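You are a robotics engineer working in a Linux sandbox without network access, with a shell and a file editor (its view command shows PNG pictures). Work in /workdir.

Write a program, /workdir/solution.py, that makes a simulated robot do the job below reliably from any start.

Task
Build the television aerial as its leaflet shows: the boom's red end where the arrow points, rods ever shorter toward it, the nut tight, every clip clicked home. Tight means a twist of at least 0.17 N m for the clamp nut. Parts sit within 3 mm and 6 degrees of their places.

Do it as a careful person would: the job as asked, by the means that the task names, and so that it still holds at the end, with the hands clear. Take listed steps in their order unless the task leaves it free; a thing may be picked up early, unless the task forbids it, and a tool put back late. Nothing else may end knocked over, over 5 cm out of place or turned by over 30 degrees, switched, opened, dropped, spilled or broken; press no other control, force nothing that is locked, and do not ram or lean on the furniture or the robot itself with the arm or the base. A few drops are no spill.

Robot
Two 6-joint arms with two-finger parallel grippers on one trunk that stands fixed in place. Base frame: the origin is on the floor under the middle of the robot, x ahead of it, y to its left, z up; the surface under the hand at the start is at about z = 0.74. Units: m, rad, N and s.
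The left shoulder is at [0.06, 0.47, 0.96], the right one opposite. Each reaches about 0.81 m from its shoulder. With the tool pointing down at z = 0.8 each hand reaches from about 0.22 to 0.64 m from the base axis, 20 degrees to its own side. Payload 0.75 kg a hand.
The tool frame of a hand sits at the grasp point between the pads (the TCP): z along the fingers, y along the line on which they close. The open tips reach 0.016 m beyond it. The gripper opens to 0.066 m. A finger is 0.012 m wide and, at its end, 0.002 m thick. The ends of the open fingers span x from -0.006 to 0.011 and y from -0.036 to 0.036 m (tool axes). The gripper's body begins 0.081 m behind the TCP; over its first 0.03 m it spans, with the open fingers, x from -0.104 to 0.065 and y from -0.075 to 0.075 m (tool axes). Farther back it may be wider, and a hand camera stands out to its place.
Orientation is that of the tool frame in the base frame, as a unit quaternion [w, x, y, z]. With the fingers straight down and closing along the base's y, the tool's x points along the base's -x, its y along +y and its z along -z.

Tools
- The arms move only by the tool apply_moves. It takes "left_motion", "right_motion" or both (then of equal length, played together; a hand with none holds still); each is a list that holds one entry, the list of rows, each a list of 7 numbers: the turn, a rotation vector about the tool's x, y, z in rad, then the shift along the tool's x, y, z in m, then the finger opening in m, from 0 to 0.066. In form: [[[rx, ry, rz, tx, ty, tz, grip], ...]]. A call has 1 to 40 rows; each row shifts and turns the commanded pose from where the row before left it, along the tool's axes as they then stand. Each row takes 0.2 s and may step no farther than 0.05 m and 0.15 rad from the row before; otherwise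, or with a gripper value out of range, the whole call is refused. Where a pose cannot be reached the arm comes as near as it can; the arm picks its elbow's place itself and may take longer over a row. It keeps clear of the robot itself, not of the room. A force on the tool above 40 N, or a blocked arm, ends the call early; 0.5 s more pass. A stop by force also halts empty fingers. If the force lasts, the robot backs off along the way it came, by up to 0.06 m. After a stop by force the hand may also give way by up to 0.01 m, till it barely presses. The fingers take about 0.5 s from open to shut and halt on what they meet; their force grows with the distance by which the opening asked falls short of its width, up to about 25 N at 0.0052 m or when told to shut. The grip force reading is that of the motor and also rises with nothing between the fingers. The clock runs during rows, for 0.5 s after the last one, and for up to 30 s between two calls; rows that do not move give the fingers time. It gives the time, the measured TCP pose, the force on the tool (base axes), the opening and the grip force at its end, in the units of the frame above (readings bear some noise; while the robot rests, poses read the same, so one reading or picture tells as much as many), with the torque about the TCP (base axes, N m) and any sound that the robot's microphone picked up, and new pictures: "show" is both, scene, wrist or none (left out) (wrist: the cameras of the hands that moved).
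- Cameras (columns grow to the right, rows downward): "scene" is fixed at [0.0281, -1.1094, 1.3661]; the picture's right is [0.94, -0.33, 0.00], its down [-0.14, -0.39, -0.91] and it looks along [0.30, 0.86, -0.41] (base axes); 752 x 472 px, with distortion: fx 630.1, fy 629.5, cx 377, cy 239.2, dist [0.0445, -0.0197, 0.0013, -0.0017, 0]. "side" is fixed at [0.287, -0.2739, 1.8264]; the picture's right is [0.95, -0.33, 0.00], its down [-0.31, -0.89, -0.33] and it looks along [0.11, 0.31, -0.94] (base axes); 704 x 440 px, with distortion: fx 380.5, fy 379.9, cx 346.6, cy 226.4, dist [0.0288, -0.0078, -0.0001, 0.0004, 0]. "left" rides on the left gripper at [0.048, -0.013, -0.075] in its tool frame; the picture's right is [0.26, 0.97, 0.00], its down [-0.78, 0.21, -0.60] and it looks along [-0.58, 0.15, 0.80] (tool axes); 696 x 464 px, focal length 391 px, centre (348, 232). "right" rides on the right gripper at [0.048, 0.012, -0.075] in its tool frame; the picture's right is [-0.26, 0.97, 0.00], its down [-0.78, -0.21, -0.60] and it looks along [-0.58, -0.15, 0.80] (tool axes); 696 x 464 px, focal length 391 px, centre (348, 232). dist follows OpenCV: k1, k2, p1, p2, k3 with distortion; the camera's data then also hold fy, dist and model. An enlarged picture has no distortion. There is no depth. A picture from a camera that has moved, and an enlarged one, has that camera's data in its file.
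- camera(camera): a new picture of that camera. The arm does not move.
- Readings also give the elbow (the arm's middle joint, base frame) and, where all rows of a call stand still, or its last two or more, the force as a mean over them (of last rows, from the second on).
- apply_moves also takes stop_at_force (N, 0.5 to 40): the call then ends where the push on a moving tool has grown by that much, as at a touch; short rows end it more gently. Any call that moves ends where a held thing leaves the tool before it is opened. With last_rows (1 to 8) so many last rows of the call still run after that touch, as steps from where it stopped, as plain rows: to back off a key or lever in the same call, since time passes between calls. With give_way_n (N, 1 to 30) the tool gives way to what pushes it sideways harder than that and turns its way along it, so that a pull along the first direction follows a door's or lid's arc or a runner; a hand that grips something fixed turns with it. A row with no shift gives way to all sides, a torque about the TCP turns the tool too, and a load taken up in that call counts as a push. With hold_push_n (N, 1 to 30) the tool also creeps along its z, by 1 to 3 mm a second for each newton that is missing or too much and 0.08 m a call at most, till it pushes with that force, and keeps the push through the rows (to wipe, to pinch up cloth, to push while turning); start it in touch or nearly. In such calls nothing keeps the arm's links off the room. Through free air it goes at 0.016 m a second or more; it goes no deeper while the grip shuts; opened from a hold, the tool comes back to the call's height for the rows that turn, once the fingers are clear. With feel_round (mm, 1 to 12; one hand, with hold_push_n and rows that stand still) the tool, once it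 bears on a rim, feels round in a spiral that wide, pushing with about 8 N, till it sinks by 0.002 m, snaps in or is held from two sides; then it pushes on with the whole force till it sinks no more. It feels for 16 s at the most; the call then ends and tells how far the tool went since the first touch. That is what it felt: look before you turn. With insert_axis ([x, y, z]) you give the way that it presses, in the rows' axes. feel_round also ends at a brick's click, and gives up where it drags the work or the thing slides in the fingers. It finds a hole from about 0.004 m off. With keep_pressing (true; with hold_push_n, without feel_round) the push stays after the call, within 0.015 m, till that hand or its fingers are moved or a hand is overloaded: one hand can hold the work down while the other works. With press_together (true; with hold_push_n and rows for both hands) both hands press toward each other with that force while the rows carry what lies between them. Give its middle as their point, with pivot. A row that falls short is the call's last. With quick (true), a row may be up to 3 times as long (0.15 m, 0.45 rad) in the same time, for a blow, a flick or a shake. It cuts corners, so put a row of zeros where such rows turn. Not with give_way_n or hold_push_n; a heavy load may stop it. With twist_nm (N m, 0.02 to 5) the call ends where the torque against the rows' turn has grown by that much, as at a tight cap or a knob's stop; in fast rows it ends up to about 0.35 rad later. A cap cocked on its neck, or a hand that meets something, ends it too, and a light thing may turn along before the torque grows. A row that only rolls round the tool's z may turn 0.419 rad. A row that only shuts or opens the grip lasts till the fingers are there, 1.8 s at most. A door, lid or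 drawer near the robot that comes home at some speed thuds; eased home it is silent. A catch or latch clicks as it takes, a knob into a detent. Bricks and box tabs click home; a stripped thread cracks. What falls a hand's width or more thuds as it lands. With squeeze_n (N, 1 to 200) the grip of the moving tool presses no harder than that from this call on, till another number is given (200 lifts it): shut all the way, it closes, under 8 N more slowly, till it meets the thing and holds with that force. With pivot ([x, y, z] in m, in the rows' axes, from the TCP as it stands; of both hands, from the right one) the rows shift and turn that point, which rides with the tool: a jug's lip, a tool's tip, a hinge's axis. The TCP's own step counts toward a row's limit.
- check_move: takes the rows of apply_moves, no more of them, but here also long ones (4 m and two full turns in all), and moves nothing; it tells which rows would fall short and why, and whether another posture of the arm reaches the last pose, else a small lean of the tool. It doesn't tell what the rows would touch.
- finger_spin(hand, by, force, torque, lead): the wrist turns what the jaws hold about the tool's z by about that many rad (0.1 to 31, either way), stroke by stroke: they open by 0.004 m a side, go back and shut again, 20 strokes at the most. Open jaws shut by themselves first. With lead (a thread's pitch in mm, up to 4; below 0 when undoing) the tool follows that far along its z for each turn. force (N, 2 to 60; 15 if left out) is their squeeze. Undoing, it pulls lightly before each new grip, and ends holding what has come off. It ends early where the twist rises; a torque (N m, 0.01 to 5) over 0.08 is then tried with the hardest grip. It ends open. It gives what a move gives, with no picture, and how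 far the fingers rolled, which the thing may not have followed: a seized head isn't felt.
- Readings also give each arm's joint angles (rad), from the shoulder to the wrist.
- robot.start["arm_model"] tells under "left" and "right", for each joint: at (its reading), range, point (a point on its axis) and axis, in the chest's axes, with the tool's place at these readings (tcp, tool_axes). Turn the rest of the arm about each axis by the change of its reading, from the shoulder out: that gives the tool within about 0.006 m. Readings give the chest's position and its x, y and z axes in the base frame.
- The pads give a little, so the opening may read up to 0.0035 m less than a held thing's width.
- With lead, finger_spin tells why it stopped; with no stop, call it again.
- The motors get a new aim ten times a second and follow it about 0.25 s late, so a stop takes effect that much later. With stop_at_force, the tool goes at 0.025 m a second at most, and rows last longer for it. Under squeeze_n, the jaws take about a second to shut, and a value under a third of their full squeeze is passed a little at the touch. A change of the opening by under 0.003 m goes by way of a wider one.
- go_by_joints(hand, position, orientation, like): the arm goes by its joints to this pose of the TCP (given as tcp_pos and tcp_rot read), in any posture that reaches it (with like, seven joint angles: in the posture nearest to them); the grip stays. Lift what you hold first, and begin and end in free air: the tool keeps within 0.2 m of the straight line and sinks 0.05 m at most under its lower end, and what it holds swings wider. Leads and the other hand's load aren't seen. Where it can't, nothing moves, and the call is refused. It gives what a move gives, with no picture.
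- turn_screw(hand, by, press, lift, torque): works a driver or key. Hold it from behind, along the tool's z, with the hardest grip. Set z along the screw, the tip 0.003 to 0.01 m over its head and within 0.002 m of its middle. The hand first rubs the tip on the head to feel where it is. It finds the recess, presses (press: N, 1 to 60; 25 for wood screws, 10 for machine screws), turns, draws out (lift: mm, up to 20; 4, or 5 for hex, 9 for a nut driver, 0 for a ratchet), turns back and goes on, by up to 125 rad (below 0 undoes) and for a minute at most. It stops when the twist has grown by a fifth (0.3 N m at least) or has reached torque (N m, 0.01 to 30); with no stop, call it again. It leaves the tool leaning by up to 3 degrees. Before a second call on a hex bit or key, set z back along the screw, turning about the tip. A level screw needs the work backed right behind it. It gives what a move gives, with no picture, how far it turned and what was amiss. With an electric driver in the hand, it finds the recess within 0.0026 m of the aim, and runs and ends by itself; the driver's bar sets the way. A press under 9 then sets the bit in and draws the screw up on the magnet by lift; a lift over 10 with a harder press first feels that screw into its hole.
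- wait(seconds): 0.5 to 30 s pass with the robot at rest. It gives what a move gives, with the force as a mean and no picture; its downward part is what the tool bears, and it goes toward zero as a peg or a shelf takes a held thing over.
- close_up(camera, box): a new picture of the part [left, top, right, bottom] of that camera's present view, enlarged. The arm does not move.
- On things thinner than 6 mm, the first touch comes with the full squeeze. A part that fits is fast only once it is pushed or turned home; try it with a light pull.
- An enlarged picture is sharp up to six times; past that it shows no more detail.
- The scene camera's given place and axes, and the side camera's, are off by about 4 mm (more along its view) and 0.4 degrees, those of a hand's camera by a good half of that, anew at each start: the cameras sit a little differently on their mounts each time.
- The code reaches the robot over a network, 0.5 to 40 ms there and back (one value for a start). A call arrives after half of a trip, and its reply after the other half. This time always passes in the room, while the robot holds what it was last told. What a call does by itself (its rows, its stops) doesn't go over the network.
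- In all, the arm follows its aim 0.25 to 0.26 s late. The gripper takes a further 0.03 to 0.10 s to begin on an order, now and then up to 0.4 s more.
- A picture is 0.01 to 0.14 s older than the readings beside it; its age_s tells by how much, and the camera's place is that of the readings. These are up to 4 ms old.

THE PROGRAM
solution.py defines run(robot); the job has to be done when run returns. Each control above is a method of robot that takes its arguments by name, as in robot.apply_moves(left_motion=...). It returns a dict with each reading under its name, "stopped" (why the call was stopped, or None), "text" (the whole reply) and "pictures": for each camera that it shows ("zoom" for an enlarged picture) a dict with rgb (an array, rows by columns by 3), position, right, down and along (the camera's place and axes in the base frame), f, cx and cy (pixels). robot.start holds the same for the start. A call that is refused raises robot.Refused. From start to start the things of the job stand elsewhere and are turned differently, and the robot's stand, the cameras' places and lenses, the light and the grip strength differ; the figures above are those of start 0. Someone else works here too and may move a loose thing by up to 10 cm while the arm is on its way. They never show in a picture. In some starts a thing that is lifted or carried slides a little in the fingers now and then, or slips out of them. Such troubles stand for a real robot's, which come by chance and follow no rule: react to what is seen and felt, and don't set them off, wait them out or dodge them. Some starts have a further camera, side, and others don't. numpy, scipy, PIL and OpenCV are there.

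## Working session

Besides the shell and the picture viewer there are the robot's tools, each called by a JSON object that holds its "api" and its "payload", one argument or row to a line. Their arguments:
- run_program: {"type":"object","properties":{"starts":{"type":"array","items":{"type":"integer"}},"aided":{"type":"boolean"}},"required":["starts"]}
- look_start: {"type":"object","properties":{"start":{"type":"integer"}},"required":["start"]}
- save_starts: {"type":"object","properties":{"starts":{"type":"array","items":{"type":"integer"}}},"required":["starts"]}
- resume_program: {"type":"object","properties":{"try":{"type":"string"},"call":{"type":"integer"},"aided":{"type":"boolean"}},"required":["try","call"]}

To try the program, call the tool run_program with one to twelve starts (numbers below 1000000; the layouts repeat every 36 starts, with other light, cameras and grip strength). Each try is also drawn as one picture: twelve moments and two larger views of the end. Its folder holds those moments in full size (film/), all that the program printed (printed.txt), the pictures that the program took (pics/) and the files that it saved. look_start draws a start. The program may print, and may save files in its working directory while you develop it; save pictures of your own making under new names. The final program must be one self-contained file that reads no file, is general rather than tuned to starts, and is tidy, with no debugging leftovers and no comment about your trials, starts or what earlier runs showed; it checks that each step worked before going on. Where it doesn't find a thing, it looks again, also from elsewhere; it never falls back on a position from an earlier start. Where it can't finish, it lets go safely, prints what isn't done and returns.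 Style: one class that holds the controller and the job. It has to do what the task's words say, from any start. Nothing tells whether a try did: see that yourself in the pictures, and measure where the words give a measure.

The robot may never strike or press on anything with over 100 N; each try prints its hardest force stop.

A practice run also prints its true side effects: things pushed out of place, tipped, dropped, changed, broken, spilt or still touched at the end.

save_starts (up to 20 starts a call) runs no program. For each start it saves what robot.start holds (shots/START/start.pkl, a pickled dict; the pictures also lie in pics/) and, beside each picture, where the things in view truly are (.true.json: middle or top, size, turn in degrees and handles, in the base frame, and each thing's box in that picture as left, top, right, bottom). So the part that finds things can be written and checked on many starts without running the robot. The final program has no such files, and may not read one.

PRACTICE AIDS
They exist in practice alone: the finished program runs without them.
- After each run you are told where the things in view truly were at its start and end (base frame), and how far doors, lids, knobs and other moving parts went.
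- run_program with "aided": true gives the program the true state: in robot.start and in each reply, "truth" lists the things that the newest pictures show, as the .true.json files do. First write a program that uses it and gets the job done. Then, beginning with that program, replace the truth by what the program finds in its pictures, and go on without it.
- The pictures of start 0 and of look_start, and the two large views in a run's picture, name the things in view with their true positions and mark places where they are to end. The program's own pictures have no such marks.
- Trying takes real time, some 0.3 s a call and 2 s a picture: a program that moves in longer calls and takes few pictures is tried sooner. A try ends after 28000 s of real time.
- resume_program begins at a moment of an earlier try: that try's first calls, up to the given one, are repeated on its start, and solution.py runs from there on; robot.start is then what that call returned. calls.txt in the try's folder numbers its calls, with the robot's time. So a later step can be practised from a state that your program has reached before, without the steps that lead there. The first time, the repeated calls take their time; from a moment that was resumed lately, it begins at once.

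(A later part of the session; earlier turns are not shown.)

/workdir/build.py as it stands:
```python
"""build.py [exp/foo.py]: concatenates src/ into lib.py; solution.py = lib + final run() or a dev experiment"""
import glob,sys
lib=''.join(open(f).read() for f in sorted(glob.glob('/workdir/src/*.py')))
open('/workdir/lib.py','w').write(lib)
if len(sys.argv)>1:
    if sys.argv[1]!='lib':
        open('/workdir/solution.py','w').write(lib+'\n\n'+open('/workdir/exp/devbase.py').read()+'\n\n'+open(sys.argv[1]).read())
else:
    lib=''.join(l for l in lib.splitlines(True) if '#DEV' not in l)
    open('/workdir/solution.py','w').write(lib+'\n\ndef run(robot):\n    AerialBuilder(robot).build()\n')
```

```bash
cd /workdir && ls && wc -l src/*.py
```

```text
__pycache__
an1.py
an2.py
an3.py
ba.py
ba2.py
body.py
build.py
c2.py
c3.py
c_fing.py
c_mount.py
c_parts.py
cad.py
camerr.py
dev.py
dfind.py
ed.py
endv.py
exp
kin.py
lib.py
mont.py
off.py
pics
rep.sh
runs
seq.py
shots
snaps.py
solution.py
src
start0
t1.py
t2.py
tall.sh
tdrift.py
tdrift2.py
tenv.py
tfind.py
tfix.py
thold.py
tips.py
tknob.py
tlie.py
tmp
tplan.py
tq.py
tri.py
troll.py
truths.py
tseat.py
tspot.py
twayup.py
tyaw.py
unused.py
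why.py
   176 src/00_head.py
   156 src/05_shapes.py
    40 src/08_gripper.py
   246 src/10_parts.py
    26 src/30_class.py
   155 src/40_motion.py
   146 src/50_survey.py
   131 src/55_fit.py
   263 src/57_find.py
    88 src/58_search.py
   339 src/60_plan.py
   105 src/65_foot.py
   369 src/70_handle.py
   101 src/80_job.py
  2341 total
```

```bash
cd /workdir && cat src/80_job.py
```

```text
    # --------------------------------------------------------------- the job

    def let_go(self):
        """Puts back whatever is still held, and opens the hands."""
        for arm in self.arms.values():
            part = arm.held
            if part and arm.width < arm.grip.width - 0.005:
                arm.held, part.lost = None, True
            elif part and part.base is None:
                self.leave_foot(arm)
            elif part and part.fitting is not None:
                self.release(arm, push=2)
            elif part:
                self.move(arm, shifted(arm.tool, 0.03 * Z), pace=0.008)
                first, *path = [*self.way_out(arm, part.source)[::-1], shifted(part.source, 0.012 * Z)]
                self.carry(arm, first)
                self.move(arm, *[pose @ inverse(arm.hold) for pose in path], pace=0.015)
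                self.move(arm, shifted(part.source, -0.001 * Z) @ inverse(arm.hold), pace=0.004, touching=True)
                self.release(arm)
                self.put(part, part.source)
                self.track(part, [self.step_back(arm)], 0.005)
            if arm.opening < 0.001:
                self.release(arm, arm.width + 0.02)

    def shift(self, part, plan):
        """Moves a part to another place on the bench."""
        self.say('shift', part.name, plan.arm.hand, plan.cost, plan.goal[:3, 3] * 1e3, heading(plan.goal) * 57.3)  #DEV
        if part.base is None:
            self.slide(part, plan)
        else:
            self.take(part, plan)
            self.set_down(plan.arm, plan.goal, plan.rest)
        part.spoiled.clear()
        part.shifts += 1

    def install(self, part):
        """Takes a part to its seat, or one step toward it."""
        if part.pose is None:
            self.search(part)
        mover, plan = self.route(part)
        if plan.rest is None:
            self.say('seat', part.name, plan.arm.hand, plan.cost, (plan.goal @ plan.grip.tool)[:3, 2] * 100)  #DEV
            self.seat(part, plan)
        else:
            self.shift(mover, plan)

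    def undone(self):
        """What is left to do, in the order of the leaflet: for each item, its words and the means to it."""
        items = [("putting the foot in place", self.set_foot)] * (not self.sited)
        items += [("pressing home a loose clip", self.press_clips)] * (self.clicks < len(self.clips()))
        for part in self.parts.values():
            if part.base and (part.fitting is None or part.lost):
                items.append((f"fitting the {part.name}", partial(self.install, part)))
            if part.name == "nut" and not self.tight:
                items.append(("tightening the nut", self.tighten))
        return items

    def set_foot(self):
        """One step toward having the foot at a clear site."""
        step = self.foot_step()
        self.sited = step is None
        if step:
            self.shift(*step)

    def advance(self):
        """Puts right what the last step left amiss, and takes the next one."""
        self.let_go()
        while any(part.lost for part in self.parts.values()):
            self.search(next(part for part in self.parts.values() if part.lost))
        self.clicks = min(self.clicks, len(self.clips()))
        for _, step in self.undone()[:1]:
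            step()

    def attempt(self, step, tries):
        """Tries a step until it goes through without trouble; says whether it did."""
        for _ in range(tries):
            try:
                step()
                self.save()  #DEV
                return True
            except (RuntimeError, self.robot.Refused) as trouble:
                print("Trouble:", trouble)
                self.say('TROUBLE', trouble)  #DEV
                self.save()  #DEV
        return False

    def withdraw(self):
        self.let_go()
        for arm in self.arms.values():
            self.park(arm)

    def build(self):
        """Does the whole job, and says what could not be done."""
        if self.attempt(self.look_over, 2):
            while self.undone() and self.reply["time_s"] < TIME_ALLOWED:
                if not self.attempt(self.advance, TRIES):
                    break
        self.attempt(self.withdraw, 3)
        undone = [words for words, _ in self.undone()]
        print("Not done: " + ", ".join(undone) if undone else "The aerial is built.")
```

```bash
cd /workdir && python3 build.py && wc solution.py && python3 unused.py; awk 'length>120' solution.py | wc -l; sed -n 1,420p solution.py
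```

```text
  2315  15202 128398 solution.py
method __init__
0
"""Builds the television aerial as its leaflet shows.

The arms calibrate themselves on a survey with the hand cameras. Each part is
then found by fitting a model of it to the pictures, gripped, measured again in
the fingers, steered to its seat by sight, pressed home and checked.
"""
import re
from contextlib import contextmanager
from functools import partial
from types import SimpleNamespace as Record

import cv2
import numpy as np
from scipy.sparse import csr_matrix
from scipy.spatial.transform import Rotation

MM = 0.001
X, Y, Z = np.eye(3)


# ---------------------------------------------------------------- geometry

def turn(vector):
    """Rotation matrix of a rotation vector."""
    return cv2.Rodrigues(np.asarray(vector, float))[0]


def turn_vector(matrix):
    return Rotation.from_matrix(matrix[:3, :3]).as_rotvec()


def frame(position=(0, 0, 0), axes=np.eye(3)):
    pose = np.eye(4)
    pose[:3, :3], pose[:3, 3] = axes, position
    return pose


def inverse(pose):
    return frame(-pose[:3, :3].T @ pose[:3, 3], pose[:3, :3].T)


def apply(pose, points):
    return np.asarray(points) @ pose[:3, :3].T + pose[:3, 3]


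def apply_each(poses, points):
    return points @ np.swapaxes(poses[..., :3, :3], -1, -2) + poses[..., None, :3, 3]


def shifted(pose, shift):
    return frame(pose[:3, 3] + shift, pose[:3, :3])


def nudged(pose, step):
    """The pose shifted by step[:3] and turned about its origin by step[3:]."""
    return frame(pose[:3, 3] + step[:3], turn(step[3:]) @ pose[:3, :3])


def difference(goal, pose):
    """The step that nudges the pose to the goal."""
    return np.r_[goal[:3, 3] - pose[:3, 3], turn_vector(goal[:3, :3] @ pose[:3, :3].T)]


def unit(vectors):
    return vectors / np.maximum(np.linalg.norm(vectors, axis=-1, keepdims=True), 1e-12)


def weight_of(shift, angle):
    """The weight of a pose that is known to within these spreads, each one number or three."""
    return np.diag(np.r_[np.broadcast_to(shift, 3), np.broadcast_to(angle, 3)] ** -2.0)


def weight_at(weight, pivot, pose):
    """A weight that is given in the pivot's frame, restated for steps that nudge the pose."""
    back = pivot[:3, :3].T
    lever = np.cross(np.eye(3), pivot[:3, 3] - pose[:3, 3]).T
    change = np.block([[back, back @ lever], [np.zeros((3, 3)), back]])
    return change.T @ weight @ change


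def heading(pose):
    return np.arctan2(pose[..., 1, 0] - pose[..., 0, 1], pose[..., 0, 0] + pose[..., 1, 1])


def tilt(pose):
    return np.arccos(np.clip(pose[..., 2, 2], -1, 1))


def upright(axis):
    """The turn that brings an axis upright."""
    across = np.cross(axis, Z) if axis[2] > -0.999 else Y
    return unit(across) * np.arccos(np.clip(axis[2], -1, 1))


def lean_of(pose):
    """The turn that would bring the pose's steepest axis upright."""
    steepest = np.argmax(np.abs(pose[2, :3]))
    return upright(pose[:3, steepest] * np.sign(pose[2, steepest]))


def wrap(angle):
    return (angle + np.pi) % (2 * np.pi) - np.pi


# --------------------------------------------------------------- the robot

HANDS = ("left", "right")
OPEN = 0.066
DOWN = np.diag([-1.0, 1.0, -1.0])
UPPER_ARM = np.array([0.05955, 0.0, 0.3])
FOREARM, WRIST = 0.3, 0.19974
# The top front edge of the trunk that bears the arms.
TRUNK_EDGE = np.array([0.19, 0.0, 0.83])
# Near full stretch the friction of the joints reads as a great force, so the arm is kept short of it.
REACH = np.linalg.norm(UPPER_ARM) + FOREARM - 0.007
JOINT_SIGNS = {"left": np.array([-1, 1, 1, -1, 1, -1]), "right": np.ones(6)}
JOINT_LOW = np.array([-3.0, -1.75, 0.3, -1.5, 0.2, -2.98])
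JOINT_HIGH = np.array([3.0, 1.22, 3.0, 1.5, 2.15, 2.98])
STIFFNESS = np.array([160.0, 265.0, 227.0, 55.0, 70.0, 10.4])
# Spread of the calibration: joint zeros, camera shift, camera turn, joint flex.
CALIBRATION_SPREAD = np.array([0.016, 0.012, 0.012, 0.05, 0.03, 0.05]
                              + [0.0002] * 3 + [0.003] * 3 + [0.001, 0.002, 0.015, 0.015])
# How far a thing may seem shifted and turned in one view, as the arm is never quite where it reads.
VIEW_SLACK = np.array([0.0006] * 3 + [0.003] * 3)


def chain(joints):
    """The tool's pose from the shoulder, and a point and axis of every joint."""
    waist = turn(Z * joints[0])
    upper = waist @ turn(Y * joints[1])
    fore = upper @ turn(Y * joints[2])
    rolled = fore @ turn(Z * joints[3])
    tool = rolled @ turn(Y * joints[4]) @ turn(Z * joints[5])
    elbow = upper @ UPPER_ARM
    wrist = elbow + fore[:, 2] * FOREARM
    points = np.array([np.zeros(3), np.zeros(3), elbow, wrist, wrist, wrist])
    axes = np.array([Z, waist[:, 1], waist[:, 1], fore[:, 2], rolled[:, 1], tool[:, 2]])
    return frame(wrist + tool[:, 2] * WRIST, tool), points, axes


def jacobian(joints):
    tool, points, axes = chain(joints)
    return np.vstack([np.cross(axes, tool[:3, 3] - points).T, axes.T])


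def gravity_load(joints):
    """Rough torque of the arm's own weight on each joint."""
    tool, points, axes = chain(joints)
    masses = ((0.65 * points[2], 0.8, 2), ((points[2] + points[3]) / 2, 0.75, 3),
              (points[3] + 0.09 * tool[:3, 2], 0.85, 6))
    load = np.zeros(6)
    for centre, mass, count in masses:
        lever = centre - points[:count]
        load[:count] += 9.81 * mass * (lever[:, 0] * axes[:count, 1] - lever[:, 1] * axes[:count, 0])
    return load


def solve_joints(position, axes):
    """Elbow-up joint angles for tool poses from the shoulder, or as near as the arm gets."""
    wrist = position - axes[..., 2] * WRIST
    upper, offset = np.linalg.norm(UPPER_ARM), np.arctan2(UPPER_ARM[0], UPPER_ARM[2])
    distance = np.clip(np.linalg.norm(wrist, axis=-1), 0.05, REACH + 0.002)
    bend = np.arccos((distance ** 2 - upper ** 2 - FOREARM ** 2) / (2 * upper * FOREARM))
    waist = np.arctan2(wrist[..., 1], wrist[..., 0])
    shoulder = (np.arctan2(np.hypot(wrist[..., 0], wrist[..., 1]), wrist[..., 2]) - offset
                - np.arctan2(FOREARM * np.sin(bend), upper + FOREARM * np.cos(bend)))
    fore = Rotation.from_euler("ZY", np.stack([waist, shoulder + bend + offset], -1)).as_matrix()
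    rest = np.swapaxes(fore, -1, -2) @ axes
    return np.stack([waist, shoulder, bend + offset, np.arctan2(rest[..., 1, 2], rest[..., 0, 2]),
                     tilt(rest), np.arctan2(rest[..., 2, 1], -rest[..., 2, 0])], -1)


def dead_band(joints):
    """How far each motor's aim is from its joint while that turns backward, and forward."""
    load = abs(gravity_load(joints)[1])
    return np.array([[-2, -12 - 4.2 * load, -11, -2, -4, -2.5], [2, -0.8 * load, 0, 2, 2, 2]]) * 0.001


# ------------------------------------------------------------------ shapes

# Each paint's colour at the standard exposure, its darkest shade, its darkest when facing up, and its lightest.
PAINTS = {
    "black": ((45, 45, 45), 0.1, 0.1, 1.7), "white": ((235, 235, 230), 0.42, 0.88, 1.4),
    "metal": ((190, 188, 186), 0.42, 0.8, 1.8), "rod": ((190, 190, 190), 0.42, 0.8, 1.8),
    "brown": ((120, 80, 56), 0.4, 0.7, 1.4), "red": ((200, 56, 52), 0.35, 0.7, 1.5),
    "orange": ((215, 118, 48), 0.4, 0.7, 1.5), "yellow": ((230, 205, 66), 0.4, 0.7, 1.4),
    "green": ((60, 144, 76), 0.35, 0.7, 1.5), "blue": ((56, 94, 172), 0.35, 0.7, 1.5),
    "purple": ((130, 76, 164), 0.35, 0.7, 1.5), "grey": ((141, 142, 144), 0.4, 0.7, 1.25),
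    "board": ((45, 105, 55), 0.4, 0.5, 1.6), "copper": ((190, 100, 45), 0.3, 0.3, 1.6),
    "pink": ((195, 152, 154), 0.4, 0.75, 1.4), "cream": ((190, 187, 181), 0.4, 0.85, 1.3),
    "wood": ((198, 183, 150), 0.4, 0.7, 1.4),
}
PAINT_TABLE = np.float32([np.log([*np.add(colour, 8), *shades]) for colour, *shades in PAINTS.values()])
# Highlights on the polished rods pass for edges, so these count for less.
PAINT_TRUST = np.array([0.2 if paint == "rod" else 1 for paint in PAINTS])
GLARE = 0.4


def likeness(colours, paint, facing_up=False):
    """From 0 to 1, how well colours pass for a paint, given by its number."""
    wanted = PAINT_TABLE[paint]
    red, green, blue = np.moveaxis(np.log(colours + 8) - wanted[..., :3], -1, 0)
    shade = (red + green + blue) / 3
    hue = ((red - shade) ** 2 + (green - shade) ** 2 + (blue - shade) ** 2) / (
        0.13 + 0.45 * wanted[..., :3].std(-1)) ** 2
    beyond = np.maximum(shade - wanted[..., 5], wanted[..., 3 + facing_up] - shade).clip(0) / (0.2 - 0.13 * facing_up)
    return 1 / (1 + (0.4 * (hue + beyond ** 2)) ** 2)


def pick(record, chosen):
    return Record(**{name: values[chosen] for name, values in vars(record).items()})


def cut(starts, ends, first, second, paint, rounding):
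    """Edges in short pieces: the two ends, the normals of the two faces, rounding and paint."""
    counts = (np.linalg.norm(ends - starts, axis=1) / 0.012).astype(int) + 1
    rows = np.repeat(np.c_[starts, ends, first, second], counts, axis=0)
    step = np.repeat((ends - starts) / counts[:, None], counts, axis=0)
    rows[:, :3] += step * np.concatenate([np.arange(count) for count in counts])[:, None]
    rows[:, 3:6] = rows[:, :3] + step
    return np.c_[rows, np.full((len(rows), 2), [rounding * MM, list(PAINTS).index(paint)])]


def solid(lower, upper, paint, rounding=0.0):
    """The convex solid between two polygons. Shapes are drawn up in mm."""
    lower, upper = np.multiply(lower, MM), np.multiply(upper, MM)
    count, after = len(lower), np.roll(np.arange(len(lower)), -1)
    anchors = np.vstack([(lower + upper + lower[after] + upper[after]) / 4, lower.mean(0), upper.mean(0)])
    normals = unit(np.vstack([np.cross(upper[after] - lower, upper - lower[after])]
                             + [np.cross(end, end[after]).sum(0) for end in (lower, upper)]))
    normals *= np.sign(((anchors - anchors[count:].mean(0)) * normals).sum(1, keepdims=True))
    sides = normals[:count]
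    edges = cut(np.vstack([lower, upper, lower[after]]), np.vstack([lower[after], upper[after], upper[after]]),
                np.tile(sides, (3, 1)), np.vstack([np.repeat(normals[count:], count, 0), sides[after]]),
                paint, rounding)
    return Record(edges=edges, planes=np.c_[normals, (normals * anchors).sum(1)], rounding=rounding * MM,
                  corners=np.vstack([lower, upper]))


def prism(polygon, axis, span, paint, rounding=0.0):
    return solid(*(np.insert(np.asarray(polygon, float), axis, end, axis=1) for end in span), paint, rounding)


def both(span):
    return (-span / 2, span / 2) if np.isscalar(span) else span


def block(x, y, z, paint, rounding=0.0):
    """A box; each side is a pair of bounds or a length about zero."""
    (x0, x1), (y0, y1) = both(x), both(y)
    return prism([(x0, y0), (x1, y0), (x1, y1), (x0, y1)], 2, both(z), paint, rounding)


def circle(diameter, centre=(0, 0), count=24):
    angles = np.arange(count) * 2 * np.pi / count
    radius = diameter / 2 * (1 + (np.pi / count) ** 2 / 4)
    return np.c_[np.cos(angles), np.sin(angles)] * radius + centre


def tube(start, end, diameter, paint):
    along = unit(np.subtract(end, start))
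    across = unit(np.cross(along, X if abs(along[2]) > 0.9 else Z))
    ring = circle(diameter, count=12) @ [across, np.cross(along, across)]
    return solid(start + ring, end + ring, paint)


def mark(polygon, height, paint, facing=1):
    """A hole or a print on a level face."""
    corners = np.insert(np.asarray(polygon, float), 2, height, axis=1) * MM
    normals = np.tile(Z * facing, (len(corners), 1))
    return Record(edges=cut(corners, np.roll(corners, -1, 0), normals, normals, paint, 0), planes=None)


def moved(piece, pose):
    edges = piece.edges.copy()
    edges[:, :12] = (edges[:, :12].reshape(-1, 3) @ pose[:3, :3].T).reshape(-1, 12)
    edges[:, :6] += np.tile(pose[:3, 3], 2)
    if piece.planes is None:
        return Record(edges=edges, planes=None)
    normals = piece.planes[:, :3] @ pose[:3, :3].T
    return Record(edges=edges, planes=np.c_[normals, piece.planes[:, 3] + normals @ pose[:3, 3]],
                  rounding=piece.rounding, corners=apply(pose, piece.corners))


def shape_of(*pieces):
    """Joins solids and marks into a shape that can be drawn, looked past and bumped into."""
    solids = [piece for piece in pieces if piece.planes is not None]
    edges = np.vstack([piece.edges for piece in pieces])
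    start, end, first, second = np.split(edges[:, :12], 4, axis=1)
    bend = (first * second).sum(1)
    skin = np.vstack([start, (2 * start + end) / 3, (start + 2 * end) / 3, end])
    low, high = skin.min(0), skin.max(0)
    centre = (low + high) / 2
    skin = skin[np.argsort(-np.linalg.norm(skin - centre, axis=1))]
    skin = skin[np.unique(np.round(skin / 0.003), axis=0, return_index=True)[1]]
    return Record(
        start=start, end=end, first=first, second=second, rounding=edges[:, 12:13],
        paint=edges[:, 13].astype(int), flat=bend > 0.9999, smooth=(bend > 0.8) & (bend <= 0.9999),
        corner=(first + second) / (1 + bend[:, None]), skin=skin, centre=centre,
        low=low, high=high, radius=np.linalg.norm(skin - centre, axis=1).max(),
        planes=np.vstack([piece.planes for piece in solids]), corners=[piece.corners for piece in solids],
        give=np.concatenate([[0.0002 + piece.rounding / 2] * len(piece.planes) for piece in solids]),
        groups=np.cumsum([0] + [len(piece.planes) for piece in solids[:-1]]))


def clearance(shape, points):
    """How far each point is outside the shape; below zero, inside."""
    heights = points @ shape.planes[:, :3].T - shape.planes[:, 3]
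    return np.maximum.reduceat(heights, shape.groups, axis=-1).min(-1)


def gap_between(first, second, limit=0.03):
    """The least distance between two shapes at their poses, up to a limit."""
    gap = limit
    for (shape, pose), (other, other_pose) in ((first, second), (second, first)):
        points = apply(inverse(pose) @ other_pose, other.skin)
        points = points[np.all((points > shape.low - gap) & (points < shape.high + gap), axis=1)]
        if len(points):
            gap = min(gap, clearance(shape, points).min())
    return gap


def hides(shape, points, eye):
    """Which points the shape hides from the eye."""
    normals = shape.planes[:, :3].T.astype(np.float32)
    offsets = (shape.planes[:, 3] - shape.give).astype(np.float32)
    near = points.astype(np.float32) @ normals - offsets
    rise = eye.astype(np.float32) @ normals - offsets - near
    share = -near / np.where(rise == 0, 1e-9, rise)
    enter = np.maximum.reduceat(np.where(rise < 0, share, 0), shape.groups, axis=1)
    leave = np.minimum.reduceat(np.where(rise >= 0, share, 1), shape.groups, axis=1)
    return (enter < leave).any(1)


def finger_pieces(side, gap=0.0):
    """A finger's blade, base and knuckle, in the tool's axes."""
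    def section(x0, x1, y0, y1, z):
        return [(x, side * (y + gap / 2), z) for x, y in ((x0, y0), (x1, y0), (x1, y1), (x0, y1))]

    waist = section(-21.3, 18.4, 5.45, 26.2, -36.6)
    return (solid(section(-1.75, 8.3, 0, 1.55, 16.05), waist, "black"),
            solid(waist, section(-25, 26, 6.5, 24, -68), "black"),
            prism(circle(19, (18.4, -50), 16), 1, (side * (5.3 + gap / 2), side * (24 + gap / 2)), "black"))


FINGERS = {side: shape_of(*finger_pieces(side)) for side in (-1, 1)}
PAD_MIDDLE, FINGER_END = 0.0033, 0.016
# The rail, the motor, the camera and the housing opposite it.
PALM = shape_of(block(50, 150, (-105, -78), "black"), block(70, 70, (-200, -105), "black"),
                block((25, 66), 56, (-100, -66), "black"), block((-106, -25), 60, (-150, -100), "black"))


def lowest_of_hand(tools, openings):
    """The heights of the lowest points of the fingers and of the palm, at each of these tool poses."""
    ups, heights = tools[..., 2, :3], tools[..., 2, 3]
    lower = np.stack([ups[..., 0], -np.abs(ups[..., 1]), ups[..., 2]], -1)
    fingers = (lower @ np.vstack(FINGERS[1].corners[:2]).T).min(-1) + lower[..., 1] * openings / 2
    return heights + fingers, heights + (ups @ np.vstack(PALM.corners).T).min(-1)


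def palm_beyond(tools, point, way):
    """How far the palm stays beyond a point in a direction, as the hand comes in to each of these tool poses."""
    local = (way[..., None, :] @ tools[..., :3, :3])[..., 0, :]
    nearest = (local @ np.vstack(PALM.corners).T).min(-1) - HOVER * np.maximum(local[..., 2], 0)
    return ((tools[..., :3, 3] - point) * way).sum(-1) + nearest


def gap_to_robot(tools, shoulders):
    """The room that the palm has to the trunk and to its own shoulder, on its way to each of these tool poses."""
    gaps = [palm_beyond(tools, TRUNK_EDGE, turn(-Y * angle) @ X) for angle in np.linspace(0, np.pi / 2, 5)]
    outward = unit((tools[..., :3, 3] - shoulders) * [1, 1, 0])
    return np.minimum(np.max(gaps, 0) - 0.01, palm_beyond(tools, shoulders, outward) - 0.125)


# --------------------------------------------------------------- the parts
# Each part is drawn upright, with its origin at the middle of its underside and x along the boom.

BOOM_HOLES = {"bracket": -191, "dipole": -137, "brown": -91.3, "red": -46.3, "nut": 0, "orange": 42,
              "yellow": 75, "green": 108, "blue": 141, "purple": 174, "grey": 207}
DIRECTOR_LENGTHS = {"red": 149, "brown": 156, "orange": 142, "yellow": 135, "green": 128, "blue": 121,
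                    "purple": 114, "grey": 107}
ROD_HEIGHT = 0.015
HALF_TURNS = (0, np.pi)
ANY_TURN = np.radians(np.arange(0, 360, 20))
TIPS = [axis * angle for axis in (X, -X, Y, -Y) for angle in (0.11, 0.22)]
# The nut slides down its stud until it is this far over the washer; from there on it is screwed.
THREAD, PITCH, STROKE = 0.0065, 0.001, 5.4
# The twist at which the nut is tight, what the wrist's friction may add to its reading, and the reading aimed at.
TIGHT, WRIST_FRICTION, AMPLE = 0.17, 0.12, 0.36


def clip_pieces(length, paint):
    """The two legs and the peg with which a part clips onto the boom."""
    legs = [prism(np.multiply([(9.4, 0), (11.55, 0), (11.55, 9.1), (7.8, 9.1), (7.8, 1.5)], (side, 1)),
                  0, both(length), paint, 0.15) for side in (-1, 1)]
    return [*legs, prism(circle(6, count=12), 2, (3, 9.1), paint)]


def rod_pieces(length, paint):
    end = length / 2
    return [block(12.05, 23.1, (9.1, 20.9), paint, 0.7), *clip_pieces(12.1, paint),
            tube((0, 5.7 - end, 15), (0, end - 5.7, 15), 5.9, "rod"),
            *[tube((0, side * (end - 5.7), 15), (0, side * end, 15), 6.4, paint) for side in (-1, 1)]]


def foot_pieces():
    wall = [(8, 59), (12, 59), (12, 66), (9.6, 66), (8, 64.4)]
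    arrow = [(44.7, -4.8), (58.3, -4.8), (58.3, -12.5), (73.2, 0), (58.3, 12.5), (58.3, 4.8), (44.7, 4.8)]
    tip = [np.c_[circle(diameter, count=12), [height] * 12] for diameter, height in ((6, 87), (4.6, 88))]
    return [block(179.4, 113.2, (3, 20.9), "black", 6), block(32, 23.7, (20.9, 59), "black", 0.5),
            *[prism(np.multiply(wall, (side, 1)), 0, both(32), "black") for side in (-1, 1)],
            prism(circle(6, count=12), 2, (59, 87), "metal"), solid(*tip, "metal"),
            prism(circle(11.2, (0, -40.1), 6), 2, (20.9, 23.4), "metal"),
            prism(circle(5.1, (0, -40.1), 12), 2, (23.4, 35.3), "metal"),
            mark(np.add(arrow, (0, -32.3)), 21.1, "red")]


def boom_pieces():
    return [block((-211, 214), 15.1, (0, 15.1), "metal", 0.1), block((214, 224), 14.6, (0.2, 14.8), "red", 0.7),
            block((-217, -211), 14.6, (0.2, 14.8), "black", 0.7),
```

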